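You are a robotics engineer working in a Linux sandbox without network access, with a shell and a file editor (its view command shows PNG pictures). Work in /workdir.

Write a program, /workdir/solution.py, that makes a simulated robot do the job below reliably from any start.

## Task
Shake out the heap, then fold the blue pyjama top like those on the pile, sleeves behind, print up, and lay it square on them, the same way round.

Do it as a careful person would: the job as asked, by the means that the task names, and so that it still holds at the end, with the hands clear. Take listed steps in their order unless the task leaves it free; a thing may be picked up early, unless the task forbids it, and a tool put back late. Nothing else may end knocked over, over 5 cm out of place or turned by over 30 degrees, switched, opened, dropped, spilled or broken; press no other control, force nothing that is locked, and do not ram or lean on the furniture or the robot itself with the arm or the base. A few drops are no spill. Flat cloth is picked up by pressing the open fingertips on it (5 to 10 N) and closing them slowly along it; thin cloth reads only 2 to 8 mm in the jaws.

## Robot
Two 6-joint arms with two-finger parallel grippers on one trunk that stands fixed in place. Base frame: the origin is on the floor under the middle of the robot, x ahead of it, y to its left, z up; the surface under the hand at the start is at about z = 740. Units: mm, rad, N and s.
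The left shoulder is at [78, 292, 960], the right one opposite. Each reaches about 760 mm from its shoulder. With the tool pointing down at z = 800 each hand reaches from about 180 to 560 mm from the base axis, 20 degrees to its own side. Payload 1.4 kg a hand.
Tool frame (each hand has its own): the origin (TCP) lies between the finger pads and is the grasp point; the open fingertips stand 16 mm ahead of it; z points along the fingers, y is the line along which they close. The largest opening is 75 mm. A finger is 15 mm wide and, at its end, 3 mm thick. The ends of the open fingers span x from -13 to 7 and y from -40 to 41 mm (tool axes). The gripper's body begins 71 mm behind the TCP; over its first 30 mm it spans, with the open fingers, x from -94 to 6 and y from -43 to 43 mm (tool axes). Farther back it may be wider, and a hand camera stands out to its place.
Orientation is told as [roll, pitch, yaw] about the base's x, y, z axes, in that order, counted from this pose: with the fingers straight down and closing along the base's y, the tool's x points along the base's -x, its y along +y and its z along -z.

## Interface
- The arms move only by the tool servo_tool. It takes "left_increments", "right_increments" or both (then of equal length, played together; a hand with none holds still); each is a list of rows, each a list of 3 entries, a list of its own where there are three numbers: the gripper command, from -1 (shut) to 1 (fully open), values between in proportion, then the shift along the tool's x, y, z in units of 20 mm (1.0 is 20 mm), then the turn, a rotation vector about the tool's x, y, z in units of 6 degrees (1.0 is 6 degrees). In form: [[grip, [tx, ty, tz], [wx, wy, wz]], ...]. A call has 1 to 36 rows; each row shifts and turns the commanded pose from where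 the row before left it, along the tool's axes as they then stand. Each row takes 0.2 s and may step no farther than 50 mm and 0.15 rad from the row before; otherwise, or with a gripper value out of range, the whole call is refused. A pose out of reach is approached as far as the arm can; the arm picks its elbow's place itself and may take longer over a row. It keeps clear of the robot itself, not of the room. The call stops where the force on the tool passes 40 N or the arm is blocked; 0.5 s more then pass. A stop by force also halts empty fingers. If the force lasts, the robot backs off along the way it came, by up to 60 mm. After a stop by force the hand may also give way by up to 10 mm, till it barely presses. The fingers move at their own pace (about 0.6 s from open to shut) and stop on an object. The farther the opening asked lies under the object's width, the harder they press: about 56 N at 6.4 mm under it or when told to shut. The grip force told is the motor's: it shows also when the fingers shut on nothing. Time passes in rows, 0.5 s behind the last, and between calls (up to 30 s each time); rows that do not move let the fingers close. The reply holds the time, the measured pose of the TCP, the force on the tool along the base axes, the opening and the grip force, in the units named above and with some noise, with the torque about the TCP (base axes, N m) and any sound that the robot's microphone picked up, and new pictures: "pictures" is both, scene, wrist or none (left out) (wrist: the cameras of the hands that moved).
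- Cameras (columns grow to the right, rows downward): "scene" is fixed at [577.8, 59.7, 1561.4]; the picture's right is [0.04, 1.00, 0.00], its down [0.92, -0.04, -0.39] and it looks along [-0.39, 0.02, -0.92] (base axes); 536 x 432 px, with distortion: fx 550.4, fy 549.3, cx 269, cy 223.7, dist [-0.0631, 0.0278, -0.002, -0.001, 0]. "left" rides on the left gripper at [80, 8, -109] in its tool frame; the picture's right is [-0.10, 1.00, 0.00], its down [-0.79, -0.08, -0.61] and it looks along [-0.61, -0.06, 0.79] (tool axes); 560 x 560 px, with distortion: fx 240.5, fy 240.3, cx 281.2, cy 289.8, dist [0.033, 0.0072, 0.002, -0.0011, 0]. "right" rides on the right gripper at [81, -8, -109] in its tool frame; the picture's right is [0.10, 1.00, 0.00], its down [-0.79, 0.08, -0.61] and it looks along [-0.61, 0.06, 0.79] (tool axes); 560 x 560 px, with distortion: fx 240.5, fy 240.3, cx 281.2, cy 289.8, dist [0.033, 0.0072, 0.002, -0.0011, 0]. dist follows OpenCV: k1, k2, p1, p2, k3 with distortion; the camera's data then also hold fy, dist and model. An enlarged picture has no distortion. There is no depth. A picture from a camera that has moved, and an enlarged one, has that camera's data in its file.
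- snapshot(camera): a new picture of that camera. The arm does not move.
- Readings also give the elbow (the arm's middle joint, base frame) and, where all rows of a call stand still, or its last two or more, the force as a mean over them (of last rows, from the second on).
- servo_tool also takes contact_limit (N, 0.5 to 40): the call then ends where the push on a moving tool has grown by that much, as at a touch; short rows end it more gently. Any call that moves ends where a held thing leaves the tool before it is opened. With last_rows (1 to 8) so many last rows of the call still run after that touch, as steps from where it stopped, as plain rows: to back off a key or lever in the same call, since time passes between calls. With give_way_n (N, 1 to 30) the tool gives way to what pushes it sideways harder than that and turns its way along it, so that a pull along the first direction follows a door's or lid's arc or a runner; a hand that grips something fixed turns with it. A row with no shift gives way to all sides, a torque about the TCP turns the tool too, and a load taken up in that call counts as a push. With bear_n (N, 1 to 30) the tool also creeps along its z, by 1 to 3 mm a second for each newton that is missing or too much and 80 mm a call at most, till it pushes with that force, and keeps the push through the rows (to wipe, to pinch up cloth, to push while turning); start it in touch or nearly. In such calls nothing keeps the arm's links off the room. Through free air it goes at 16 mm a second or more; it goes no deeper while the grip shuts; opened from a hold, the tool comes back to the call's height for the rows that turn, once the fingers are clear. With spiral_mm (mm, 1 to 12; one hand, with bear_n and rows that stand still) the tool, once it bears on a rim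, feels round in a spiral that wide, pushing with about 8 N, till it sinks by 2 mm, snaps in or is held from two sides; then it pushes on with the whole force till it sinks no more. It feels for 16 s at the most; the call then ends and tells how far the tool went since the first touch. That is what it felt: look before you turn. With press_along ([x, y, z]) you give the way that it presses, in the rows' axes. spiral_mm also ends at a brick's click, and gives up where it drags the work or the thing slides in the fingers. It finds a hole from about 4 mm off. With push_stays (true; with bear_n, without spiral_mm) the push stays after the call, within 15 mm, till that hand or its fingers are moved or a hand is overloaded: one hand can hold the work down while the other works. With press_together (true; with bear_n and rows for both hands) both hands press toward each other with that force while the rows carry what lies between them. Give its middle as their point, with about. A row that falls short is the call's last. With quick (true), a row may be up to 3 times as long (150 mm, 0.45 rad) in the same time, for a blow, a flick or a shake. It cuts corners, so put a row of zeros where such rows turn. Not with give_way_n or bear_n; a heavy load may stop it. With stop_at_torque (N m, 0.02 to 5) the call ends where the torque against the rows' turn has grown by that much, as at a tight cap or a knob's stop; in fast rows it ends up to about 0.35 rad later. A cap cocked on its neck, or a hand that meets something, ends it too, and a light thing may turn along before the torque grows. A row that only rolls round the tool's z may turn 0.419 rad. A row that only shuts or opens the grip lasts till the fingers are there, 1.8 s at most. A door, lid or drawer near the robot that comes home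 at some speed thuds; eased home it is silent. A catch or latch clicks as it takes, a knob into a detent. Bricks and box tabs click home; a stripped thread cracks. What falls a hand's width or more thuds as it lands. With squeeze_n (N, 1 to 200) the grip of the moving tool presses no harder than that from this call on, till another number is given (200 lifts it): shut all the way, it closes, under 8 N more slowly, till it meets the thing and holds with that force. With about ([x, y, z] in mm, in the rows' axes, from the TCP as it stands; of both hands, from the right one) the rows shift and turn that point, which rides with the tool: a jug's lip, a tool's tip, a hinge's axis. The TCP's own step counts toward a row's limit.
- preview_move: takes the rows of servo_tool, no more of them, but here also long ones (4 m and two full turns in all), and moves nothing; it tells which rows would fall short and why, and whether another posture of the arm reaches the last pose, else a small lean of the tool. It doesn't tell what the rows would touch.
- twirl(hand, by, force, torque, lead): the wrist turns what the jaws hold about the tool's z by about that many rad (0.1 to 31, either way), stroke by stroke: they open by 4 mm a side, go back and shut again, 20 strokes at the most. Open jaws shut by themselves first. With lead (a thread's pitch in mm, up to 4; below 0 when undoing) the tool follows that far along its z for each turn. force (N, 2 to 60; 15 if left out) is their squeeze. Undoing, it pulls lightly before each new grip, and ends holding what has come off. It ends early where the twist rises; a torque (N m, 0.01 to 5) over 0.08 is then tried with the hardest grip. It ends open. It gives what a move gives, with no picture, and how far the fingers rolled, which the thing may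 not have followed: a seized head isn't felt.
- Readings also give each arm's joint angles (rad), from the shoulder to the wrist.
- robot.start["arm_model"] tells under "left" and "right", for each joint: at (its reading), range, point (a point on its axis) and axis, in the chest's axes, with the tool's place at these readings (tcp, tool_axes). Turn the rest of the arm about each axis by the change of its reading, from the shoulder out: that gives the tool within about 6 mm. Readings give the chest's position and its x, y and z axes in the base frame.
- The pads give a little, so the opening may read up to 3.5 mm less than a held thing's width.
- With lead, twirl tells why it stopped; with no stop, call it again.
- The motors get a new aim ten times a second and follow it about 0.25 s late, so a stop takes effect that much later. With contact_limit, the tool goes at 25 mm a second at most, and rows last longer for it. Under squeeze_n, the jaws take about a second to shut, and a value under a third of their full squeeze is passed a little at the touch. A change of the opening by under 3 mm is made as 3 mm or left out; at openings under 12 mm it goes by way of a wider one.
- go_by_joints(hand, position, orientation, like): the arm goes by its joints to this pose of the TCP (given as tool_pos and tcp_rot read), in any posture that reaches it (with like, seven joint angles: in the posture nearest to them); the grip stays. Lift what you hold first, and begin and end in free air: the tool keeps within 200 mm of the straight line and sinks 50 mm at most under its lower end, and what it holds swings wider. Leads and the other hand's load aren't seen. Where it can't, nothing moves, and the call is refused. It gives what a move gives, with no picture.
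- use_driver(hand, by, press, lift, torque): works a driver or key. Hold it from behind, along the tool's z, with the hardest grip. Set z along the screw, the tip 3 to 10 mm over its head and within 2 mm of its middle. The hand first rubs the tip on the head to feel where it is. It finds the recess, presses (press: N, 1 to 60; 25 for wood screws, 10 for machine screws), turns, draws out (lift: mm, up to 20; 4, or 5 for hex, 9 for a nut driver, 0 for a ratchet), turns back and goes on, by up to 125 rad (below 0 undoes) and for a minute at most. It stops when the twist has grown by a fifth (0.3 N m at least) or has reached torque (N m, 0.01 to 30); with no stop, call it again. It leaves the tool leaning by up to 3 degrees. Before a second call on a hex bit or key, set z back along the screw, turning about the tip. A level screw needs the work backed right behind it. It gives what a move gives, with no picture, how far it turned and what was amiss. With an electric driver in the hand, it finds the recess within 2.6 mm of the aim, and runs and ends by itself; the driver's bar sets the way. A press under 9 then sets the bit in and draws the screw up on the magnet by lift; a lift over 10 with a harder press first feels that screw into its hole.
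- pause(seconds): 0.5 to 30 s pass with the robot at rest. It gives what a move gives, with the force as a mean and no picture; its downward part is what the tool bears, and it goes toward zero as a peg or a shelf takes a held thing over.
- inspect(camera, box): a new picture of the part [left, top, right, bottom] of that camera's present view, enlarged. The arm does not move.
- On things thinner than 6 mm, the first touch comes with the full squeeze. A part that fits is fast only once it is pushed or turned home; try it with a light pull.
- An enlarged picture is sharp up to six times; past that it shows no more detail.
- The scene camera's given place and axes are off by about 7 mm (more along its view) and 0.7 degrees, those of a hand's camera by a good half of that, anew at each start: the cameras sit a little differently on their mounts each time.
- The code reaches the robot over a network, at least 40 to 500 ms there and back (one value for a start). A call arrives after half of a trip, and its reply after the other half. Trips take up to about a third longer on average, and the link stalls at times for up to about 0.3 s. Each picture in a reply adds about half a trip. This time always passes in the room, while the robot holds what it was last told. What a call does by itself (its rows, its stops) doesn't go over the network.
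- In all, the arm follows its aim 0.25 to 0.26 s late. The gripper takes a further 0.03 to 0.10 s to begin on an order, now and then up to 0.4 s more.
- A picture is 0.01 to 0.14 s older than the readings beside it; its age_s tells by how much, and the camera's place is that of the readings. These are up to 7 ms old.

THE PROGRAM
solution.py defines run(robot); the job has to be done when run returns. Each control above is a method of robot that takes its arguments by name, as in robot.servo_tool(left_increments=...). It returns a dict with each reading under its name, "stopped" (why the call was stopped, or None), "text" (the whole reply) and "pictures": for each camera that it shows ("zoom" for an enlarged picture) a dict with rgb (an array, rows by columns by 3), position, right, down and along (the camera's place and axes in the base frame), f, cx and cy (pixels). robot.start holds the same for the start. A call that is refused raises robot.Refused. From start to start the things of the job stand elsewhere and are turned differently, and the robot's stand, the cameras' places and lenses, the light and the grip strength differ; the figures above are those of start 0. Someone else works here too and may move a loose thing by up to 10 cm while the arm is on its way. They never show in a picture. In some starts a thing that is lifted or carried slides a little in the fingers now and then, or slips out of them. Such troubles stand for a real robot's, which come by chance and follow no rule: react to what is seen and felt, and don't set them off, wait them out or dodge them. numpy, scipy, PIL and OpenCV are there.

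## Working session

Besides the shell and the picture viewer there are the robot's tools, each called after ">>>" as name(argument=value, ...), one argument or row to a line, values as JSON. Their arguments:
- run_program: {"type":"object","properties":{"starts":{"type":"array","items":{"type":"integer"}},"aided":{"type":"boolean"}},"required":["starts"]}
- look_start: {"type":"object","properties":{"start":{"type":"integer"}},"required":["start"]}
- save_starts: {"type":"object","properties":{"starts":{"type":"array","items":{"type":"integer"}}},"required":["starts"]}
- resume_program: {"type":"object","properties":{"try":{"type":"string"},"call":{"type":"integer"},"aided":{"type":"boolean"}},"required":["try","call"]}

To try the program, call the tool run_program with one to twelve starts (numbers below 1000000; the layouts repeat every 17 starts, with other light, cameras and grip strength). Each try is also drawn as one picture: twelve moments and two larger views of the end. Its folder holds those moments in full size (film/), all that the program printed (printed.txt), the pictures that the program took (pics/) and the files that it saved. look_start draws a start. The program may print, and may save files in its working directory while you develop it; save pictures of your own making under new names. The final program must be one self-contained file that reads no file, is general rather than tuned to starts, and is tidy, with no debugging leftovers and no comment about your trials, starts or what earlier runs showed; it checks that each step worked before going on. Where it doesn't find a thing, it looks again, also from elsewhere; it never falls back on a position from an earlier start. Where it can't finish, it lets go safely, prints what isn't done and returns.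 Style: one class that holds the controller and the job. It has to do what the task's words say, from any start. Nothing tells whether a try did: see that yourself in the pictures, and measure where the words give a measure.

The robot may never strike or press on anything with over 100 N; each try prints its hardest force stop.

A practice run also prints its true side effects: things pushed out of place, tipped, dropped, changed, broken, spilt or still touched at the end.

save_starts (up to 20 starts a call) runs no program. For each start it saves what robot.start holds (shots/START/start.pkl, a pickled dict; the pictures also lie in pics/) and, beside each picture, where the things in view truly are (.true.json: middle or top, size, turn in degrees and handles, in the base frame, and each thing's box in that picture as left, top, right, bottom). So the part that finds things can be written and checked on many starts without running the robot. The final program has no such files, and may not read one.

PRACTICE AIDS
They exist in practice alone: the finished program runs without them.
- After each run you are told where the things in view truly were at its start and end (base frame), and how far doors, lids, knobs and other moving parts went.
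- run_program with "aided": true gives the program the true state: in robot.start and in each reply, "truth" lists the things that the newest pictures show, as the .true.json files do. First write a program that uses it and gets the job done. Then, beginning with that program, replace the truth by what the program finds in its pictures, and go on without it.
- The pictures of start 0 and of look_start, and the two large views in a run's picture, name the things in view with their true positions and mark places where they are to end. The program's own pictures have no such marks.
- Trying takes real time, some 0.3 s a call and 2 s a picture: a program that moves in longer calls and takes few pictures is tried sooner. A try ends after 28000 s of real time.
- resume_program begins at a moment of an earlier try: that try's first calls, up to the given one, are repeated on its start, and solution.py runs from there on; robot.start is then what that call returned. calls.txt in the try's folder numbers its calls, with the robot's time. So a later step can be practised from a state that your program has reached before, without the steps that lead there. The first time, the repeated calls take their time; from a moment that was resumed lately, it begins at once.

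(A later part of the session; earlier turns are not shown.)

View /workdir/tmp/a.png

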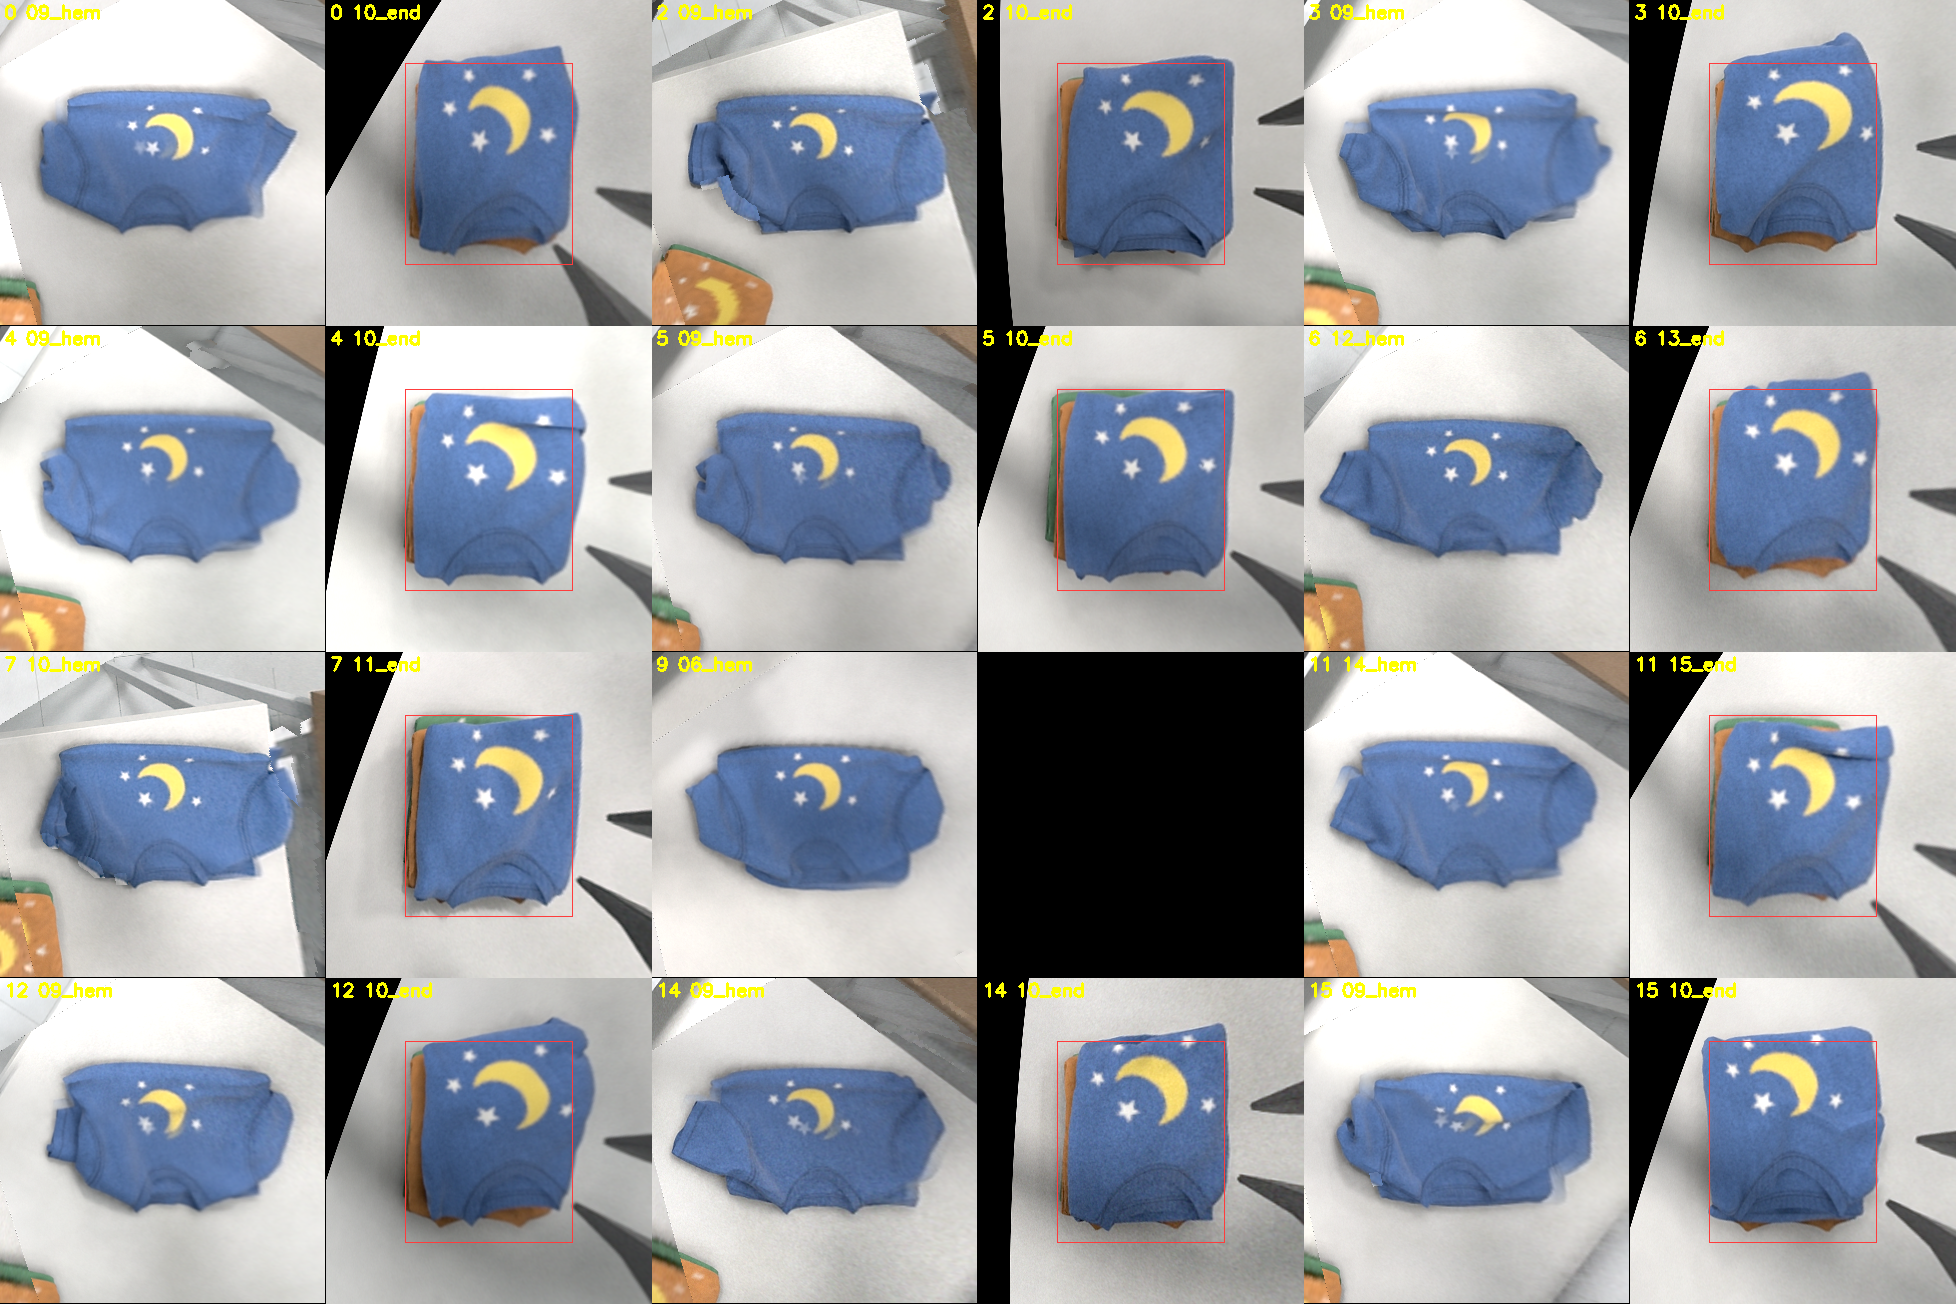

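```bash
cd /workdir && for r in 028 029; do for d in runs/${r}_start*; do echo "== $d"; grep -E "^TRUE|^FLAT|^HALF|mid width" $d/log.txt | cut -c1-150; done; done 2>/dev/null | head -170
```

```text
== runs/028_start0
TRUE neck [18.  7.] own [[321, -127], [350, 141], [89, 216], [130, -189]] top 783.0
FLAT -175 s 22.0 381.0 sides [-150.1  155.8]
mid width 266 290 286
TRUE neck [12. -2.] own [[47, -189], [20, 80], [125, 155], [107, -200]] top 777.0
HALF L 216 skew -7.9 packet [   5. -198.] [222. 198.]
== runs/028_start1
TRUE neck [26. 15.] own [[376, -136], [386, 147], [123, 248], [137, -216]] top 771.0
FLAT -161 s 18.0 408.0 sides [-148.7  163.3]
mid width 272 291 288
TRUE neck [-12. 142.] own [[-67, -1], [36, 264], [117, 231], [-1, -67]] top 778.0
HALF L 130 skew 18.5 packet [ -63. -126.] [171. 238.]
== runs/028_start10
TRUE neck [39. 16.] own [[364, -113], [344, 158], [89, 155], [129, -170]] top 778.0
FLAT 180 s 19.0 394.0 sides [-126.8  164.6]
mid width 251 266 263
TRUE neck [13. 27.] own [[38, -146], [19, 86], [107, 248], [104, -114]] top 776.0
HALF L 215 skew -3.1 packet [ -10. -170.] [218. 240.]
== runs/028_start12
TRUE neck [16.  7.] own [[433, -150], [434, 153], [92, 222], [119, -219]] top 765.0
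FLAT 178 s 9.0 446.0 sides [-155.5  159.6]
mid width 275 296 290
TRUE neck [14. -5.] own [[7, -80], [43, 139], [110, 187], [124, -138]] top 775.0
HALF L 210 skew 2.1 packet [ -17. -178.] [213. 194.]
== runs/028_start13
TRUE neck [41. -8.] own [[387, -139], [380, 148], [106, 209], [107, -181]] top 776.0
FLAT 179 s 20.0 396.0 sides [-149.6  147.3]
mid width 257 279 273
TRUE neck [23.  2.] own [[40, -166], [16, 110], [136, 160], [138, -207]] top 781.0
HALF L 215 skew -4.6 packet [   1. -225.] [218. 191.]
== runs/028_start16
TRUE neck [22.  7.] own [[359, -132], [371, 133], [123, 228], [83, -164]] top 772.0
FLAT -180 s 10.0 402.0 sides [-148.9  157.1]
mid width 266 300 295
TRUE neck [15. 13.] own [[24, -63], [55, 98], [104, 155], [124, -105]] top 774.0
HALF L 212 skew -2.5 packet [  -4. -159.] [216. 182.]
== runs/028_start2
TRUE neck [16.  4.] own [[356, -150], [353, 140], [89, 212], [99, -228]] top 775.0
FLAT 178 s 10.0 397.0 sides [-148.5  151.5]
mid width 260 278 273
TRUE neck [15. -5.] own [[26, -164], [45, 85], [95, 132], [111, -189]] top 773.0
HALF L 213 skew -2.7 packet [ -12. -211.] [220. 182.]
== runs/028_start3
TRUE neck [22. -2.] own [[403, -157], [365, 155], [105, 209], [115, -234]] top 773.0
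FLAT 173 s 9.0 402.0 sides [-153.4  156.8]
mid width 270 299 295
TRUE neck [14. -2.] own [[22, -161], [26, 145], [111, 195], [121, -228]] top 770.0
HALF L 210 skew -2.3 packet [   5. -240.] [212. 207.]
== runs/028_start4
TRUE neck [30.  6.] own [[363, -145], [357, 131], [110, 189], [128, -202]] top 775.0
FLAT 178 s 9.0 386.0 sides [-149.1  149.9]
mid width 259 280 276
TRUE neck [23.  3.] own [[96, -149], [9, 116], [86, 176], [141, -183]] top 784.0
HALF L 206 skew -2.7 packet [   3. -214.] [209. 175.]
== runs/028_start5
TRUE neck [20. 10.] own [[362, -138], [363, 145], [112, 176], [90, -199]] top 772.0
FLAT 178 s 8.0 402.0 sides [-154.7  155.2]
mid width 270 289 286
TRUE neck [11.  0.] own [[21, -178], [22, 84], [76, 197], [94, -234]] top 770.0
HALF L 208 skew -2.9 packet [  -3. -231.] [211. 214.]
== runs/028_start7
TRUE neck [33.  4.] own [[399, -145], [378, 147], [95, 188], [98, -152]] top 782.0
FLAT 177 s 11.0 405.0 sides [-154.5  148.4]
mid width 263 280 278
TRUE neck [17. -5.] own [[36, -169], [8, 114], [96, 131], [110, -239]] top 772.0
HALF L 212 skew -6.5 packet [  -4. -239.] [219. 172.]
== runs/028_start8
TRUE neck [ 9. -4.] own [[380, -149], [360, 147], [91, 216], [107, -202]] top 774.0
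FLAT -180 s 11.0 398.0 sides [-154.6  154.1]
mid width 269 284 282
TRUE neck [12. -9.] own [[40, -164], [13, 115], [125, 178], [118, -207]] top 773.0
HALF L 218 skew -1.9 packet [   9. -216.] [219. 199.]
== runs/029_start0
TRUE neck [21.  3.] own [[429, -147], [415, 146], [107, 243], [154, -180]] top 770.0
FLAT -178 s 17.0 449.0 sides [-146.3  157.4]
mid width 264 286 282
TRUE neck [ 8. -3.] own [[28, -155], [72, 123], [120, 152], [157, -190]] top 778.0
HALF L 225 skew 1.3 packet [   8. -190.] [226. 174.] body 8.0
TRUE neck [ 6. -3.] own [[24, -155], [71, 122], [118, 151], [153, -191]] top 778.0
HALF L 224 skew 1.4 packet [   9. -190.] [225. 175.] body 9.0
== runs/029_start11
TRUE neck [29.  3.] own [[388, -151], [433, 137], [103, 228], [125, -215]] top 772.0
FLAT -179 s 20.0 417.0 sides [-150.6  160.4]
mid width 271 291 285
TRUE neck [23. -5.] own [[36, -145], [74, 143], [127, 166], [146, -171]] top 773.0
HALF L 209 skew 2.5 packet [  12. -200.] [211. 189.] body 12.0
TRUE neck [29. -1.] own [[411, -154], [360, 132], [134, 141], [137, -215]] top 774.0
FLAT 168 s 15.0 394.0 sides [-148.6  157.4]
mid width 266 287 283
TRUE neck [24. -8.] own [[35, -151], [77, 119], [115, 211], [145, -173]] top 773.0
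HALF L 209 skew 1.7 packet [  14. -211.] [210. 211.] body 14.0
TRUE neck [22. -8.] own [[33, -151], [75, 118], [113, 211], [144, -173]] top 773.0
HALF L 211 skew 1.8 packet [  12. -210.] [212. 213.] body 12.0
== runs/029_start12
TRUE neck [20.  4.] own [[420, -158], [394, 147], [134, 115], [144, -195]] top 767.0
FLAT 176 s 15.0 420.0 sides [-156.2  144. ]
mid width 260 275 276
TRUE neck [ 16. -17.] own [[39, -151], [93, 79], [107, 168], [139, -166]] top 774.0
HALF L 219 skew 2.0 packet [  13. -207.] [221. 179.] body 13.0
TRUE neck [ 16. -14.] own [[38, -148], [93, 81], [107, 171], [139, -164]] top 774.0
HALF L 221 skew 2.1 packet [  11. -208.] [222. 180.] body 11.0
== runs/029_start14
TRUE neck [ 21. -24.] own [[437, -160], [425, 136], [148, 151], [121, -242]] top 770.0
FLAT 174 s 13.0 449.0 sides [-160.5  151. ]
mid width 272 283 279
TRUE neck [ 22. -14.] own [[33, -158], [45, 129], [93, 220], [149, -192]] top 774.0
HALF L 215 skew 2.0 packet [  11. -210.] [217. 225.] body 11.0
TRUE neck [ 23. -14.] own [[34, -158], [46, 129], [94, 220], [150, -192]] top 774.0
HALF L 215 skew 2.1 packet [  10. -208.] [217. 224.] body 10.0
== runs/029_start15
TRUE neck [24.  3.] own [[426, -126], [412, 127], [103, 228], [106, -197]] top 774.0
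FLAT -178 s 22.0 421.0 sides [-140.3  159.3]
mid width 260 286 286
TRUE neck [21.  1.] own [[13, -138], [56, 99], [122, 173], [126, -148]] top 781.0
HALF L 219 skew 0.6 packet [   6. -183.] [221. 179.] body 6.0
TRUE neck [21.  1.] own [[13, -138], [56, 99], [122, 173], [126, -148]] top 781.0
HALF L 217 skew 0.9 packet [   7. -182.] [219. 180.] body 7.0
== runs/029_start2
TRUE neck [19. -5.] own [[426, -165], [434, 130], [109, 200], [83, -208]] top 769.0
FLAT 177 s 13.0 446.0 sides [-158.2  144.1]
mid width 262 279 274
TRUE neck [14. -8.] own [[26, -165], [41, 60], [77, 184], [106, -178]] top 779.0
HALF L 218 skew 0.1 packet [   5. -210.] [220. 199.] body 5.0
TRUE neck [13. -9.] own [[26, -166], [40, 59], [75, 183], [106, -179]] top 779.0
HALF L 219 skew -0.0 packet [   4. -211.] [220. 200.] body 4.0
== runs/029_start3
TRUE neck [ 26. -10.] own [[433, -163], [443, 141], [124, 217], [96, -202]] top 771.0
FLAT 179 s 13.0 445.0 sides [-158.5  143.6]
mid width 262 286 283
TRUE neck [ 16. -10.] own [[45, -171], [57, 104], [114, 152], [129, -208]] top 775.0
HALF L 208 skew -2.2 packet [   7. -228.] [213. 199.] body 7.0
TRUE neck [14. -6.] own [[43, -167], [55, 108], [113, 156], [127, -204]] top 775.0
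HALF L 209 skew -2.2 packet [   5. -227.] [213. 198.] body 5.0
== runs/029_start4
TRUE neck [30. -9.] own [[435, -165], [396, 140], [100, 183], [107, -228]] top 778.0
FLAT 176 s 15.0 424.0 sides [-156.9  149.4]
mid width 266 284 279
TRUE neck [24.  2.] own [[36, -148], [56, 138], [118, 176], [134, -185]] top 774.0
HALF L 219 skew 0.2 packet [  12. -221.] [220. 189.] body 12.0
TRUE neck [23.  3.] own [[34, -146], [55, 139], [118, 178], [132, -184]] top 774.0
HALF L 218 skew 0.4 packet [  13. -219.] [219. 188.] body 13.0
== runs/029_start5
TRUE neck [23.  3.] own [[432, -156], [443, 143], [94, 203], [116, -223]] top 781.0
FLAT 176 s 12.0 452.0 sides [-159.6  147. ]
mid width 267 280 276
TRUE neck [10. -6.] own [[9, -127], [77, 102], [111, 171], [128, -194]] top 774.0
HALF L 218 skew 4.0 packet [   6. -223.] [219. 187.] body 6.0
TRUE neck [ 6. -8.] own [[5, -129], [73, 101], [107, 169], [124, -196]] top 774.0
HALF L 216 skew 3.8 packet [   8. -220.] [218. 185.] body 8.0
== runs/029_start6
TRUE neck [24.  8.] own [[414, -149], [403, 162], [102, 239], [123, -205]] top 765.0
FLAT -178 s 12.0 415.0 sides [-153.7  162.1]
TRUE neck [28. -9.] own [[416, -137], [365, 151], [93, 181], [118, -224]] top 772.0
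FLAT 171 s 11.0 412.0 sides [-152.   156.1]
mid width 268 282 280
TRUE neck [18. -1.] own [[15, -137], [53, 153], [92, 231], [131, -193]] top 772.0
HALF L 218 skew 0.8 packet [   7. -215.] [221. 229.] body 7.0
TRUE neck [17. -1.] own [[13, -137], [53, 152], [92, 231], [129, -194]] top 772.0
HALF L 220 skew 1.1 packet [   6. -211.] [221. 229.] body 6.0
== runs/029_start7
TRUE neck [20.  3.] own [[439, -163], [443, 161], [84, 172], [96, -237]] top 770.0
FLAT 178 s 9.0 441.0 sides [-156.5  155.3]
mid width 272 289 284
TRUE neck [10. -5.] own [[18, -149], [57, 93], [79, 181], [128, -189]] top 773.0
HALF L 221 skew 0.8 packet [   0. -217.] [221. 194.] body 0.0
TRUE neck [10. -3.] own [[17, -147], [57, 95], [79, 182], [127, -187]] top 773.0
HALF L 221 skew 1.0 packet [   2. -220.] [222. 192.] body 2.0
== runs/029_start9
TRUE neck [ 17. -10.] own [[410, -159], [351, 136], [187, 109], [116, -234]] top 770.0
FLAT 167 s 8.0 422.0 sides [-155.3  152.4]
```

```bash
cd /workdir && ls runs/029_start0 runs/029_start0/film; grep -n -A16 "^FLAT" runs/029_start0/log.txt | cut -c1-200; head -5 runs/029_start0/calls.txt
```

```text
runs/029_start0:
01_pile.pkl
02_cuffs.pkl
03_flap.pkl
04_flat.pkl
05_hem.pkl
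06_pile.pkl
07_pile.pkl
08_pile.pkl
09_hem.pkl
10_end.pkl
11_push.pkl
12_push.pkl
13_push.pkl
14_push.pkl
15_push.pkl
16_push.pkl
calls.txt
film
film.png
log.txt
pics
printed.txt
solution.py
track.pkl

runs/029_start0/film:
00_0s.png
01_38s.png
02_55s.png
03_75s.png
04_97s.png
05_117s.png
06_133s.png
07_161s.png
08_198s.png
09_233s.png
10_260s.png
11_305s.png
44:FLAT -178 s 17.0 449.0 sides [-146.3  157.4]
45-t 107.7 real 511  | l [504 127 829] e[-3 -1  3] F[-2  1  0] g43.8 | r [ 509 -147  829] e[-4  1  3] F[-7 -1 -1] g43.8
46-mark [7.4 1.4] -0.2
47-shift left [-2. -5.] [ 7.5 -2.9] 0.97
48-mark [-8.6 -5.3] -0.1
49-shift right [-1. -9.] [-8.6 -6.4] 0.98
50-t 110.2 real 513  | l [511 126 781] e[ 4 -3 10] F[0 0 1] g43.8 | r [ 501 -155  781] e[2 3 8] F[0 0 1] g43.8
51-t 111.8 real 520  | l [508 128 747] e[ 6 -3 14] F[ 0 -1  2] g43.8 | r [ 499 -157  747] e[ 2  1 13] F[-1  0  6] g43.8
52-t 114.6 real 545  | l [508 128 736] e[12 -4 22] F[-1  0  6] g3.6 | r [ 499 -157  737] e[ 2  1 22] F[-5 -1  8] g3.0
53-t 117.4 real 570  | l [ 497  139 1046] e[  1  -3 -11] F[-4  2 -6] g3.3 | r [ 503 -158 1046] e[ -1   0 -12] F[-5 -3 -6] g2.7
54-t 118.6 real 579  | l [ 497  139 1046] e[-2 -1  2] F[-7  2 -5] g3.3 | r [ 503 -158 1046] e[-3  2  2] F[-4 -2 -5] g2.7
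55-mid width 264 286 282
56-t 121.9 real 603  | l [ 737   71 1002] e[-4  0 -1] F[-8  3 -1] g3.3 | r [ 502 -106 1006] e[-1 -1 -9] F[4 1 1] g2.7
57-t 125.7 real 628  | l [583 294 770] e[ 8 -6 10] F[ 0 -1  1] g3.3 | r [347 124 769] e[ 2 -1  3] F[-3 -6  0] g2.7
58-t 127.7 real 640  | l [583 294 770] e[ 7 -6  9] F[-1  1  1] g26.4 | r [347 124 769] e[ 4 -2  4] F[-1 -1  0] g25.8
59-t 129.1 real 645  | l [586 295 841] e[-1  1  1] F[-8  0 -1] g26.4 | r [347 123 842] e[  0  -4 -13] F[-4 -6 -1] g25.8
60-t 133.0 real 648  | l [ 282  220 1110] e[ 4 -1  4] F[2 0 2] g26.4 | r [ 336  -45 1110] e[ 2  3 -8] F[ 0  0 -2] g25.8
1 3.0 s servo_tool
2 7.5 s servo_tool
3 11.1 s servo_tool
4 19.5 s servo_tool
5 38.4 s servo_tool
```

```bash
cd /workdir && for s in 0 2 3 4 5 7 12 14 15; do echo "== $s"; grep -E "^PILE|^RESULT" runs/029_start$s/log.txt | cut -c1-150; done; cat tmp/cov.py
```

```text
== 0
PILE right true [ 519. -519.] -4.0 seen [-18.1   3.3] 0 green [-0.9 -1.1] -3.0
PILE right true [ 519. -519.] -4.0 seen [-19.2   2.8] 0 green [-0.9 -1.1] -3.0
PILE right true [ 490. -281.] -51.0 seen [-17.7 -11.7] 1 green [-5.1  1.6] -3.0
PILE left true [ 490. -281.] -51.0 seen [-12.7   9.2] 1 green [-5.1  1.6] -3.0
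RESULT [-130.  -82.] [102.  98.] area 35496
PILE right true [ 490. -281.] -51.0 seen [-30.2  -4.8] -1 green [-5.1  1.6] -3.0
PILE right true [ 530. -303.] -37.0 seen [-31.4  -5.8] 2 green [-8.  4.] -4.0
PILE right true [ 552. -310.] -28.0 seen [-32.8  -6.3] 2 green [-8.6  5.6] -5.0
PILE right true [ 570. -409.] 20.0 seen [-33.    4.6] 6 green [-2.4  5.1] -5.0
PILE right true [ 556. -507.] -8.0 seen [-29.5   1.7] 6 green [-3.8 -1.5] -4.0
PILE right true [ 548. -519.] -11.0 seen [-32.3  -2.7] 6 green [-3.1  0.4] -4.0
== 2
PILE right true [  49. -592.] -72.0 seen [-6.  -2.6] 0 green [-6.1  7.2] -3.0
PILE right true [  49. -592.] -72.0 seen [-6.3 -3.7] 1 green [-6.1  7.2] -3.0
PILE right true [ 449. -269.] -81.0 seen [-5.6 -5.3] 0 green [-6.4  4.1] -3.0
PILE left true [ 449. -269.] -81.0 seen [-10.8 -11.3] 0 green [-6.4  4.1] -3.0
RESULT [-120.  -80.] [104. 102.] area 37304
PILE right true [ 447. -269.] -80.0 seen [-12.    6.4] -1 green [-5.2  5. ] -3.0
PILE right true [ 434. -205.] -88.0 seen [-13.1   7. ] -1 green [-2.9  3.1] 357.0
PILE right true [ 422. -281.] 265.0 seen [-10.    5.6] 0 green [-1.2  1.9] -2.0
PILE right true [ 420. -291.] 262.0 seen [-4.6  5.1] -3 green [-1.3  1.8] -2.0
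PILE right true [ 386. -433.] -88.0 seen [-14.3   5.3] 0 green [-1.8  5.1] 357.0
PILE right true [ 394. -460.] -80.0 seen [-13.3   5. ] 0 green [-0.9  6.3] -3.0
PILE right true [ 405. -486.] -71.0 seen [-13.2   5.6] -1 green [-0.2  8.5] -3.0
PILE right true [ 369. -526.] -45.0 seen [-15.1   8.8] -1 green [2.8 2.8] -3.0
PILE right true [ 237. -599.] -53.0 seen [-16.7   8.6] 1 green [ 3.8 -1.6] -3.0
PILE right true [ 135. -633.] -60.0 seen [-15.4   6.6] 0 green [3.4 3.8] -3.0
PILE right true [  65. -637.] -71.0 seen [-13.6   6. ] -1 green [0.7 8.2] -4.0
PILE right true [  53. -636.] -73.0 seen [-13.8   5.5] -1 green [0.4 8.2] -4.0
== 3
PILE right true [ 375. -511.] -31.0 seen [-1.9 -0.5] 0 green [-5.5  7.2] -3.0
PILE right true [ 375. -511.] -31.0 seen [-2.6 -0.7] 0 green [-5.5  7.2] -3.0
PILE right true [ 454. -249.] -65.0 seen [1.1 0.7] -1 green [-2.7  1.3] -2.0
PILE left true [ 454. -249.] -65.0 seen [-15.6   0.8] 0 green [-2.7  1.3] -2.0
RESULT [-146.  -84.] [88. 98.] area 36512
PILE right true [ 454. -249.] -65.0 seen [-15.8   8. ] 0 green [-2.7  1.3] -2.0
PILE right true [361. -97.] -78.0 seen [-12.2  13.5] -1 green [7.9 8.5] -3.0
PILE right true [ 368. -238.] -66.0 seen [-13.4   9.6] -2 green [0.7 4.1] -3.0
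PILE right true [ 427. -348.] -41.0 seen [-17.6   4.6] 0 green [-5.9  6.8] -3.0
PILE right true [ 408. -479.] -7.0 seen [-24.3  -0. ] 3 green [-1.  -0.1] -3.0
PILE right true [ 402. -504.] -20.0 seen [-25.5  -1.4] 2 green [-3.4  9.4] -1.0
PILE right true [ 392. -523.] -30.0 seen [-24.1   0.9] 2 green [-5.6 11.8] -1.0
== 4
PILE right true [ 423. -600.] -26.0 seen [-4.6  6.3] 1 green [-5.7  7.2] -2.0
PILE right true [ 423. -600.] -26.0 seen [-2.7  6.2] 0 green [-5.7  7.2] -2.0
PILE right true [ 460. -251.] -64.0 seen [1.4 7.3] 0 green [-3.1  0.4] -2.0
PILE left true [ 460. -251.] -64.0 seen [-7.8  5.6] 0 green [-3.1  0.4] -2.0
RESULT [-108.  -82.] [104. 106.] area 35592
PILE right true [ 460. -251.] -64.0 seen [ 0.6 16.6] -5 green [-3.1  0.4] -2.0
PILE right true [ 410. -133.] -73.0 seen [-3.5 20.8] -4 green [9.3 6.6] -2.0
PILE right true [ 432. -276.] -77.0 seen [-3.1 18.5] -4 green [7.3 9.6] -3.0
PILE right true [ 414. -413.] -81.0 seen [ 1.5 16.8] -4 green [-21.2  19.6] -1.0
PILE right true [ 473. -501.] -54.0 seen [-3.9 13.1] -1 green [-25.4  11. ] -1.0
PILE right true [ 501. -448.] -26.0 seen [-2.3  9.8] -1 green [-21.4   9.6] -6.0
PILE right true [ 487. -515.] -7.0 seen [3.9 6.1] 0 green [-17.2   0.9] -5.0
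PILE right true [ 420. -587.] -30.0 seen [ 2.3 10.9] -1 green [-20.6   7.7] -6.0
PILE right true [ 419. -596.] -26.0 seen [ 2.9 10. ] -1 green [-20.    9.1] -6.0
== 5
PILE right true [ 341. -684.] -10.0 seen [1.4 6.6] 1 green [-1.6 -2.3] -2.0
PILE right true [ 341. -684.] -10.0 seen [3.8 7.7] 1 green [-1.6 -2.3] -2.0
PILE right true [ 466. -287.] -63.0 seen [-7.3  8.6] 0 green [-10.8 -12.4] -1.0
PILE left true [ 466. -287.] -63.0 seen [-18.6  -5.7] 0 green [-10.8 -12.4] -1.0
RESULT [-110.  -84.] [102. 102.] area 35944
PILE right true [ 466. -287.] -63.0 seen [-13.2  15.8] -3 green [-10.8 -12.4] -1.0
PILE right true [ 531. -340.] -36.0 seen [-5.  13.3] -2 green [-13.3  -7.2] 0.0
PILE right true [ 542. -257.] 0.0 seen [-5.9 15.5] 2 green [-6. -6.] 1.0
PILE right true [ 543. -407.] -2.0 seen [-13.8  13.9] 2 green [-8.   0.7] 1.0
PILE right true [ 500. -508.] -14.0 seen [-13.9  15.7] 2 green [-5.8  2.7] 3.0
PILE right true [ 410. -609.] -36.0 seen [-1.6 16.8] 0 green [-6.4 27.5] 6.0
PILE right true [ 344. -713.] -21.0 seen [ 0.1 15.1] 5 green [-1.6 20.8] 6.0
== 7
PILE right true [  52. -578.] -13.0 seen [1.6 7.6] 1 green [-5.3  0.8] -3.0
PILE right true [  52. -578.] -13.0 seen [-0.9  7.6] 2 green [-5.3  0.8] -3.0
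PILE right true [ 471. -194.] -31.0 seen [-6.2  2.2] 1 green [-11.3   7.2] -3.0
PILE right true [ 473. -186.] -49.0 seen [-5.7  2.2] 1 green [-13.4  -1.6] -2.0
PILE left true [ 473. -186.] -49.0 seen [-16.2   1. ] 1 green [-13.4  -1.6] -2.0
RESULT [-114.  -80.] [102. 102.] area 34592
PILE right true [ 473. -186.] -49.0 seen [-13.3   9.3] -2 green [-13.4  -1.6] -2.0
PILE right true [399. -77.] -39.0 seen [-13.1   8. ] -2 green [6.6 1.4] -4.0
PILE right true [ 339. -201.] -24.0 seen [-12.7   8.6] 0 green [4.8 6.5] -3.0
PILE right true [ 337. -321.] 20.0 seen [-9.6  6.2] 2 green [-0.1  8.5] -3.0
PILE right true [ 353. -473.] 21.0 seen [-10.8  10.6] 2 green [1.4 9.1] -4.0
PILE right true [ 207. -567.] 28.0 seen [-10.3   9.7] 3 green [2.4 6.7] -3.0
PILE right true [  61. -580.] -5.0 seen [-10.6  13. ] 2 green [0.6 5.1] -3.0
== 12
PILE right true [ 498. -571.] -16.0 seen [-9.7  2.4] 0 green [-3.   3.3] -2.0
PILE right true [ 498. -571.] -16.0 seen [-7.1  2.1] 0 green [-3.   3.3] -2.0
PILE right true [ 476. -282.] -60.0 seen [-3.5  1.3] -1 green [-4.6 -2. ] -2.0
PILE left true [ 476. -282.] -60.0 seen [-15.9 -13.6] 0 green [-4.6 -2. ] -2.0
RESULT [-138.  -72.] [ 92. 116.] area 34904
PILE right true [ 476. -282.] -60.0 seen [-22.1  12.4] -5 green [-4.6 -2. ] -2.0
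PILE right true [ 534. -331.] -42.0 seen [-22.2  10.1] -6 green [-7.   1.8] -2.0
PILE right true [ 569. -250.] -5.0 seen [-29.2   7.9] -3 green [-2.4 -7.2] -3.0
PILE right true [ 599. -335.] 16.0 seen [-34.9   8.7] 0 green [-1.4  9.8] -4.0
PILE right true [ 571. -479.] -1.0 seen [-32.6  10.4] 2 green [-0.2 10. ] -2.0
PILE right true [ 545. -581.] -12.0 seen [-36.8  11.1] 2 green [-0.5  7.1] -2.0
PILE right true [ 540. -590.] -12.0 seen [-34.7  11.8] 1 green [-0.5  7.1] -3.0
== 14
PILE right true [ 480. -676.] -24.0 seen [-13.9  -8.1] -3 green [-5.5  7.4] -3.0
PILE right true [ 480. -676.] -24.0 seen [-15.4  -9.3] -2 green [-5.5  7.4] -3.0
PILE right true [ 474. -246.] -71.0 seen [ 0.5 -6.9] -2 green [-0.3  5.4] -2.0
PILE left true [ 474. -246.] -71.0 seen [ -6.2 -16. ] -2 green [-0.3  5.4] -2.0
RESULT [-132.  -80.] [98. 96.] area 35604
PILE right true [ 474. -246.] -71.0 seen [-12.4   2.2] -2 green [-0.3  5.4] -2.0
PILE right true [ 459. -386.] -82.0 seen [-8.9  2. ] -3 green [1.1 7.9] -3.0
PILE right true [ 475. -523.] -70.0 seen [-7.7 -3.9] -3 green [-1.7  7. ] -2.0
PILE right true [ 532. -471.] -35.0 seen [-16.6  -3.2] -2 green [-4.4 -0.7] -7.0
PILE right true [ 520. -588.] 3.0 seen [-15.1   0.1] -4 green [-0.1 -2. ] -6.0
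PILE right true [ 469. -667.] -30.0 seen [-9.5 -4.5] -4 green [-0.9  7.6] -4.0
== 15
PILE right true [ 409. -653.] -13.0 seen [-28.8  -7.1] 0 green [-2.2  0.5] -3.0
PILE right true [ 409. -653.] -13.0 seen [-27.4  -5.9] 0 green [-2.2  0.5] -3.0
PILE right true [ 492. -280.] -62.0 seen [-10.2 -21.9] 0 green [-4.5  0.1] -3.0
PILE left true [ 492. -280.] -62.0 seen [-12.5   7.6] 0 green [-4.5  0.1] -3.0
RESULT [-128. -102.] [ 90. 102.] area 39448
PILE right true [ 492. -280.] -62.0 seen [-24.9 -22. ] 1 green [-4.5  0.1] -3.0
PILE right true [ 554. -316.] -37.0 seen [-27.9 -19.8] 3 green [-5.8  4.4] -2.0
PILE right true [ 564. -259.] -9.0 seen [-35.2 -10.4] 5 green [-0.5 -3.1] -3.0
PILE right true [ 546. -422.] -4.0 seen [-37.6  -9.6] 5 green [-0.6 -5.1] -5.0
PILE right true [ 490. -552.] -23.0 seen [-38.3 -17.4] 4 green [-3.8  3.8] -4.0
PILE right true [ 444. -652.] -11.0 seen [-38.1 -15.4] 6 green [-0.6 -2.2] -4.0
exec(open('/workdir/dev/off.py').read())
for dname in sorted(glob.glob(f'runs/{sys.argv[1]}_start*'),key=lambda k:int(k.split('start')[1].split('_')[0])):
    T=pickle.load(open(dname+'/track.pkl','rb')); f=lambda t:np.r_[t[3][:2]-(t[1][:2]+t[2][:2])/2,wrap(t[3][2]-t[1][2])].round().astype(int).tolist()
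    n=len(glob.glob(dname+'/*_pile.pkl'))
    print(dname.split('start')[1].rjust(3),'home',f(T[0]),'fetch',f(T[n-2]),'left',f(T[n-1]),'| cov',*[f(t) for t in T[n:]],' TRUE off',np.r_[T[-1][1][:2]-T[0][1][:2],wrap(T[-1][1][2]-T[0][1][2])],np.r_[T[-1][2][:2]-T[0][2][:2],wrap(T[-1][2][2]-T[0][2][2])])
```

```bash
cd /workdir && OMP_NUM_THREADS=1 python3 dev/st.py 029 '0,2,5,12,15' 'push' 1.9 9
```

```text
(no output)
```

View /workdir/tmp/a.png

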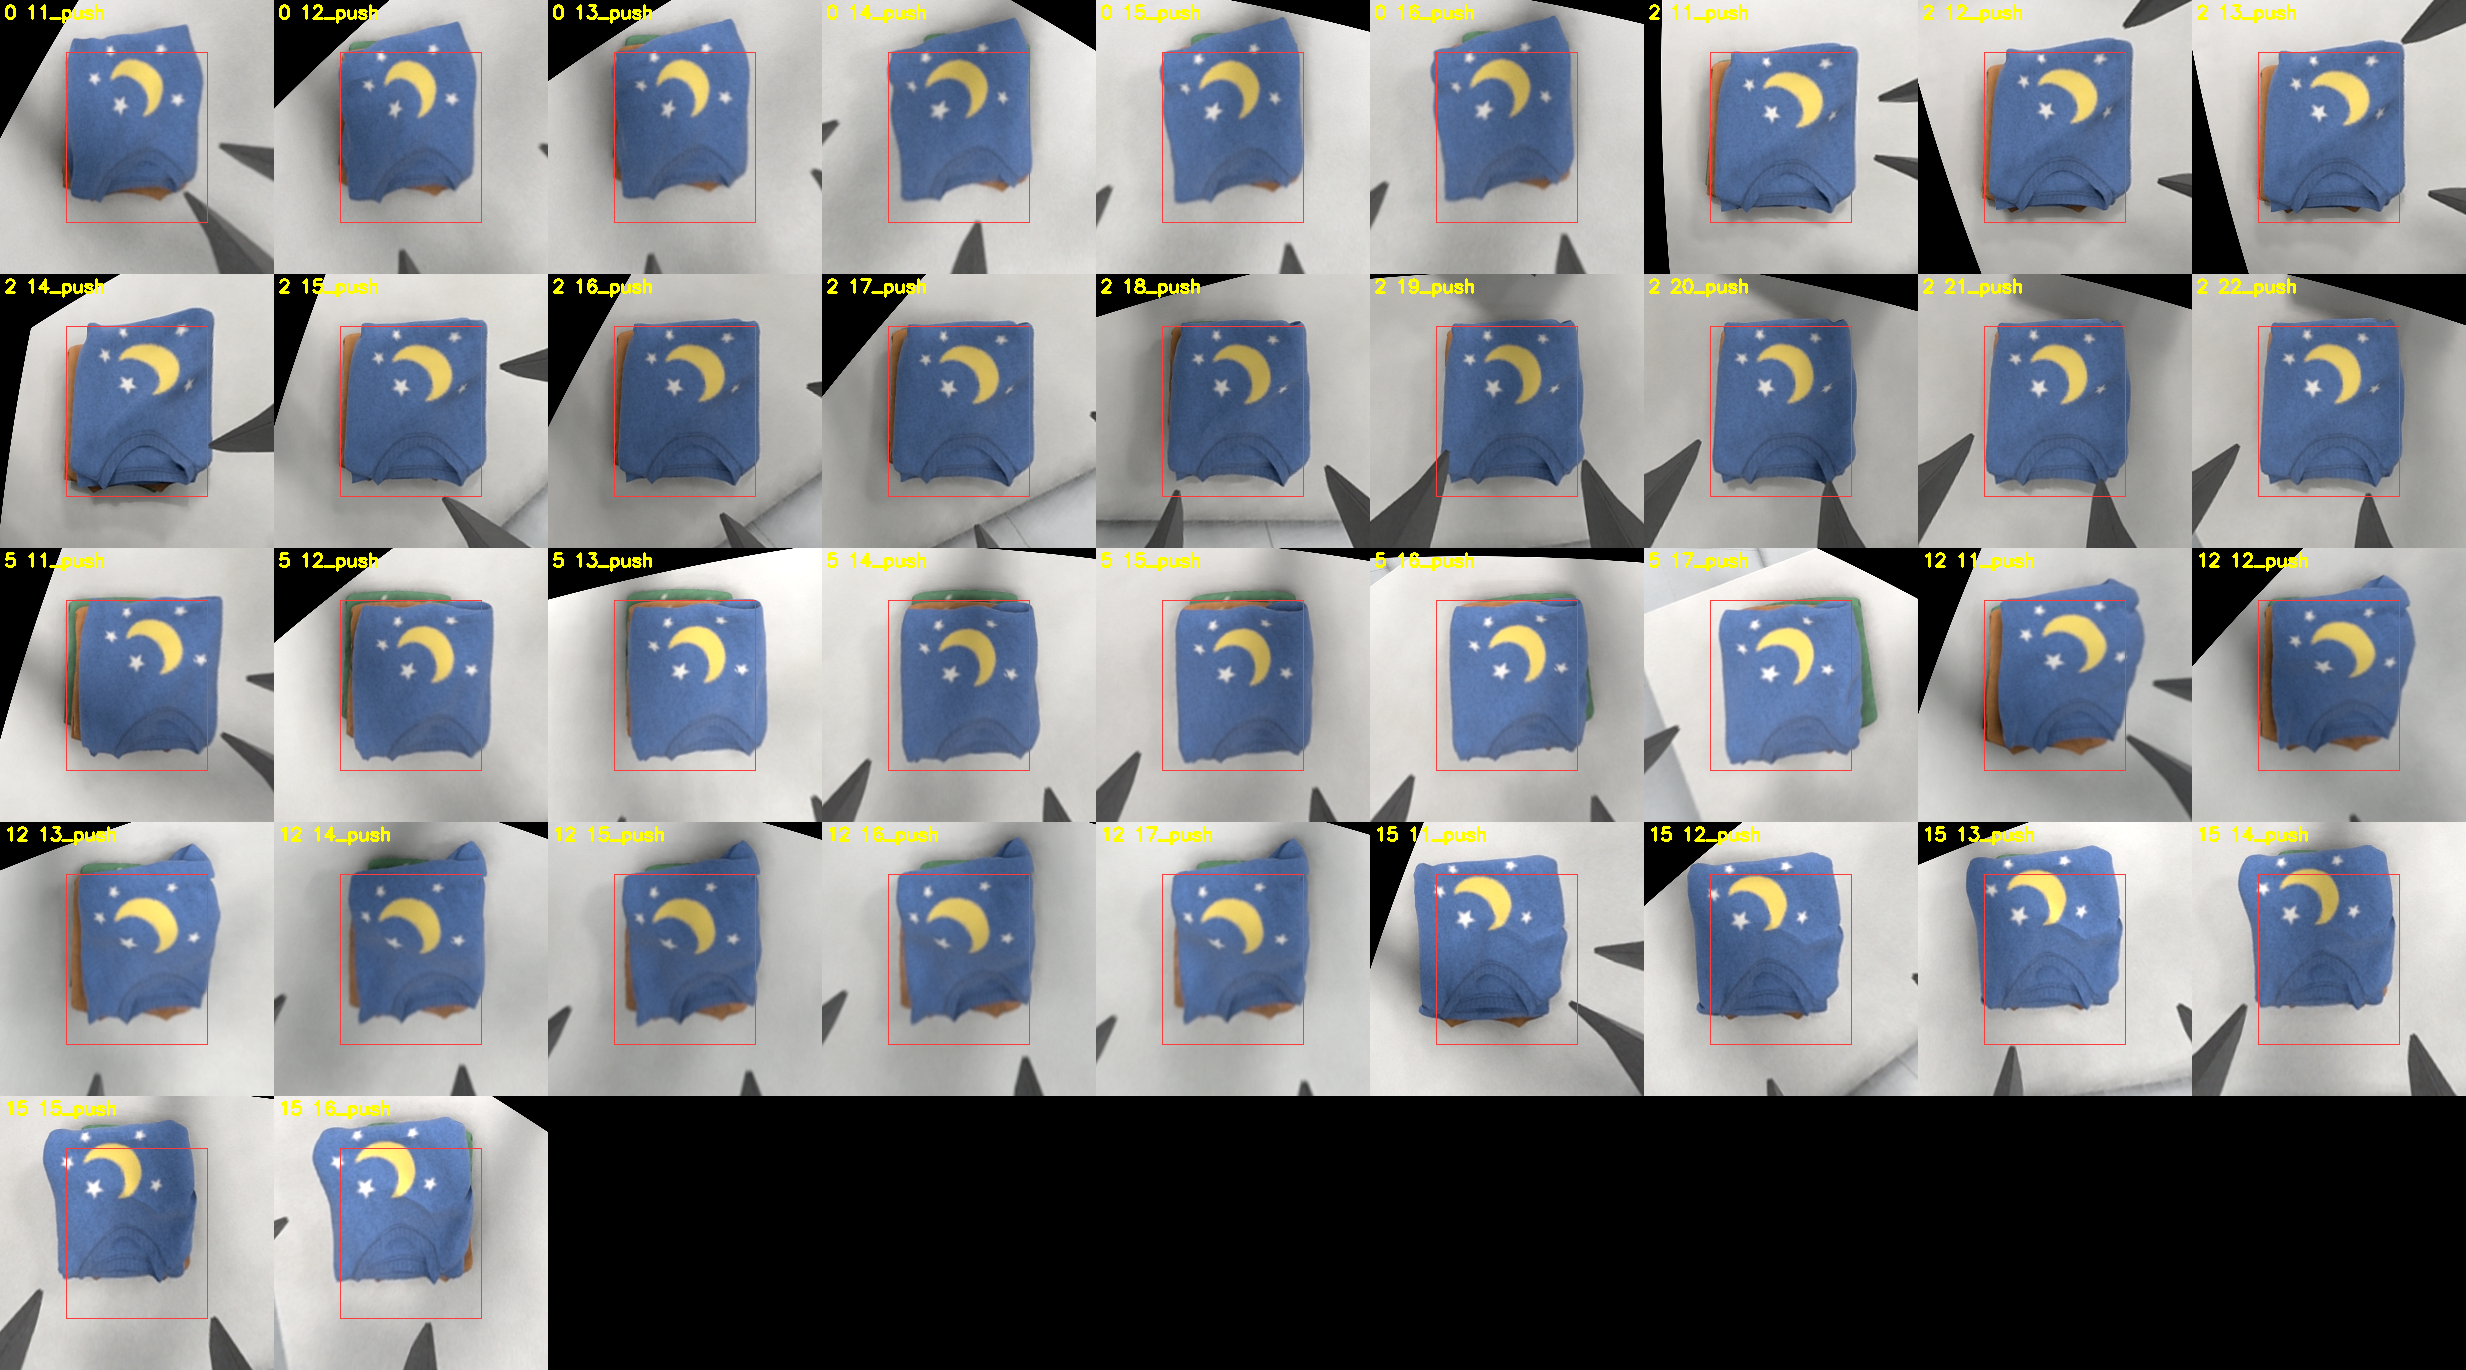

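```bash
cd /workdir && for s in 2 5 4 7; do echo "== $s"; grep -E "^push to|^pile at|^heights|stopped|Stop" runs/029_start$s/log.txt | cut -c1-170; done
```

```text
== 2
pile at [ 451.3 -256.1] -81 off [-184.4  491.8] -9
push to right [ 439.2 -202.2] -88
heights [2, 4, -3, -1, 0, 0]
pile at [ 440.5 -191.7] -89 off [-248.8  502.1] -18
push to right [ 426.2 -278.9] -95
heights [0, 2, 1, 1, 0, 0, -1]
pile at [ 428.4 -271.5] -95 off [-177.   465.2] -23
push to right [ 360.9 -411.1] -102
t 257.8 real 1032 ['stopped in row 2 (right hand): the force on the tool passed its limit at 40 N (the readings are from after the stop); the commanded pose is now the me
heights [1, 3, 1, -8, -8, -8, -8, -8, -8, -8]
pile at [ 425.7 -287.2] -101 off [-163.   457.7] -29
push to right [ 373.1 -431.2] -91
heights [0, 0, -5, -2, 0, 2, 1, 1, 1, 1]
pile at [ 390.8 -418.5] -88 off [-49.5 382.8] -17
push to right [ 399.5 -457.8] -73
heights [-2, -1, 0, 1, 2, 2]
pile at [ 396.6 -446. ] -80 off [-21.6 379.6] -9
push to right [ 410.7 -483.7] -65
heights [-5, 0, 0, 1, 3, 3]
pile at [ 406.  -471.7] -72 off [  5.7 380.3] -1
push to right [ 353.9 -516.5] -51
heights [-5, 1, -6, 1, 0, 1, 0]
pile at [ 364.5 -509.1] -46 off [ 28.  329.1] 25
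push to right [ 223.8 -564.5] -64
heights [-7, 1, -1, -6, 1, 1, 1, 1, 0, -1]
pile at [ 233.8 -580.5] -52 off [ 54.1 182.5] 19
push to right [ 120.4 -599.2] -68
heights [-7, -5, -2, 0, 1, 0, 1, 1]
pile at [ 133.  -616.4] -60 off [56.2 75.5] 11
push to right [  55.  -612.5] -75
heights [-10, -3, -2, 0, 1, 1, 0]
pile at [  66.2 -622.2] -72 off [40.4 10.4] 0
push to right [  40.5 -616.4] -76
heights [-9, -4, -2, -1, -1]
pile at [  54.2 -621.2] -74 off [35.7 -0.7] -3
== 5
pile at [ 474.1 -268. ] -66 off [ 63.9 423.8] -57
push to right [ 538.1 -328.8] -37
heights [-1, 0, 0, 0, 0, -1, 0, 0]
pile at [ 534.8 -326.3] -38 off [132.8 375.5] -29
push to right [ 549.8 -248.8] -4
heights [3, 1, 1, 3, 5, 5, 4, 2]
pile at [ 536.1 -241.5] 2 off [121.  459.5] 11
push to right [ 519.5 -395.9] -13
heights [1, -2, 4, 1, 0, -3, -3, -2, 4, 4]
pile at [ 529.7 -392.6] 0 off [137.9 309.2] 9
push to right [ 475.4 -494. ] -16
heights [1, 1, 2, 2, 4, 7, 8, 8]
pile at [ 490.3 -489.4] -12 off [113.8 207.5] -3
push to right [ 394.8 -600.5] -33
heights [0, 2, 0, 3, 4, 7, 8, 10, 10, 9]
pile at [ 418.6 -594.5] -36 off [59.  92.7] -27
push to right [ 348.8 -687.3] -20
heights [1, 2, -4, -1, 1, 1, -1, 0]
pile at [ 349.5 -699. ] -16 off [  6.8 -21.2] -7
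== 4
pile at [ 475.2 -244.3] -69 off [-103.6  337.3] -44
push to right [ 422.3 -135.3] -77
heights [-3, 4, 1, 0, -6, 2, 5, 5]
pile at [ 428.9 -123.6] -77 off [-197.5  426.2] -51
push to right [ 436.1 -282. ] -81
heights [-1, 3, -1, 1, 0, 0, 0, 0, 0, 0]
pile at [ 449.3 -268.8] -81 off [-116.4  304. ] -55
push to right [ 417.  -420.5] -89
heights [-4, 4, -5, 0, 5, 7, 8, 8, 8]
pile at [ 430.9 -411.9] -85 off [-71.4 167. ] -60
push to right [ 471.3 -490.3] -56
heights [-2, 1, 1, 3, 4, 4, 4, 4]
pile at [ 481.3 -490.1] -55 off [  7.9 118.1] -30
push to right [ 510.3 -442.9] -30
heights [1, 1, -2, -5, -2, 4, 4]
pile at [ 503.3 -438.2] -27 off [  5.3 174.4] -1
push to right [ 471.7 -514.7] -14
heights [-2, 0, -2, -1, -2, 0, 0]
pile at [ 491.6 -509.4] -7 off [ 25.5 105.1] 18
push to right [ 421.1 -590.4] -28
heights [-1, 1, -3, -2, -5, -2, 3, 3]
pile at [ 427.5 -578.7] -31 off [-2.5 15. ] -6
push to right [ 423.5 -592.8] -26
heights [-2, -2, 0, 0, 0]
pile at [ 426.  -588.3] -27 off [0.3 5.7] -1
== 7
pile at [ 471.3 -169.8] -51 off [330.4 475.7] -39
push to right [406.4 -73.1] -38
heights [0, 14, 2, -4, -3, -2, 0, 0]
pile at [393.9 -62.5] -41 off [233.2 565.5] -30
push to left [ 328.8 -198.3] -21
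heights [0, 0, -5, 1, 0, 0, 2, 4, 3]
pile at [ 330.9 -188. ] -24 off [196.5 430.1] -13
push to right [ 307.7 -328.8] 2
heights [0, -1, 1, 1, 1, 1, 1, 1, 0, 0]
pile at [ 325.9 -318.5] 22 off [217.5 301.1] 33
push to right [ 324.9 -472.9] 11
heights [1, 1, 1, 2, 4, 5, 5, 5, 5]
pile at [ 339.1 -467. ] 23 off [260.  158.2] 34
push to right [ 209.2 -548.5] 13
heights [2, 2, -1, 2, 1, 1, 2, -3, -1, -1]
pile at [ 193.3 -563.3] 31 off [136.3  34.9] 43
push to right [  65.2 -573.7] 0
heights [1, -1, 1, 1, 0, 0, 1, 1, 1]
pile at [  51.5 -566.1] -3 off [-2.1  3.9] 8
```

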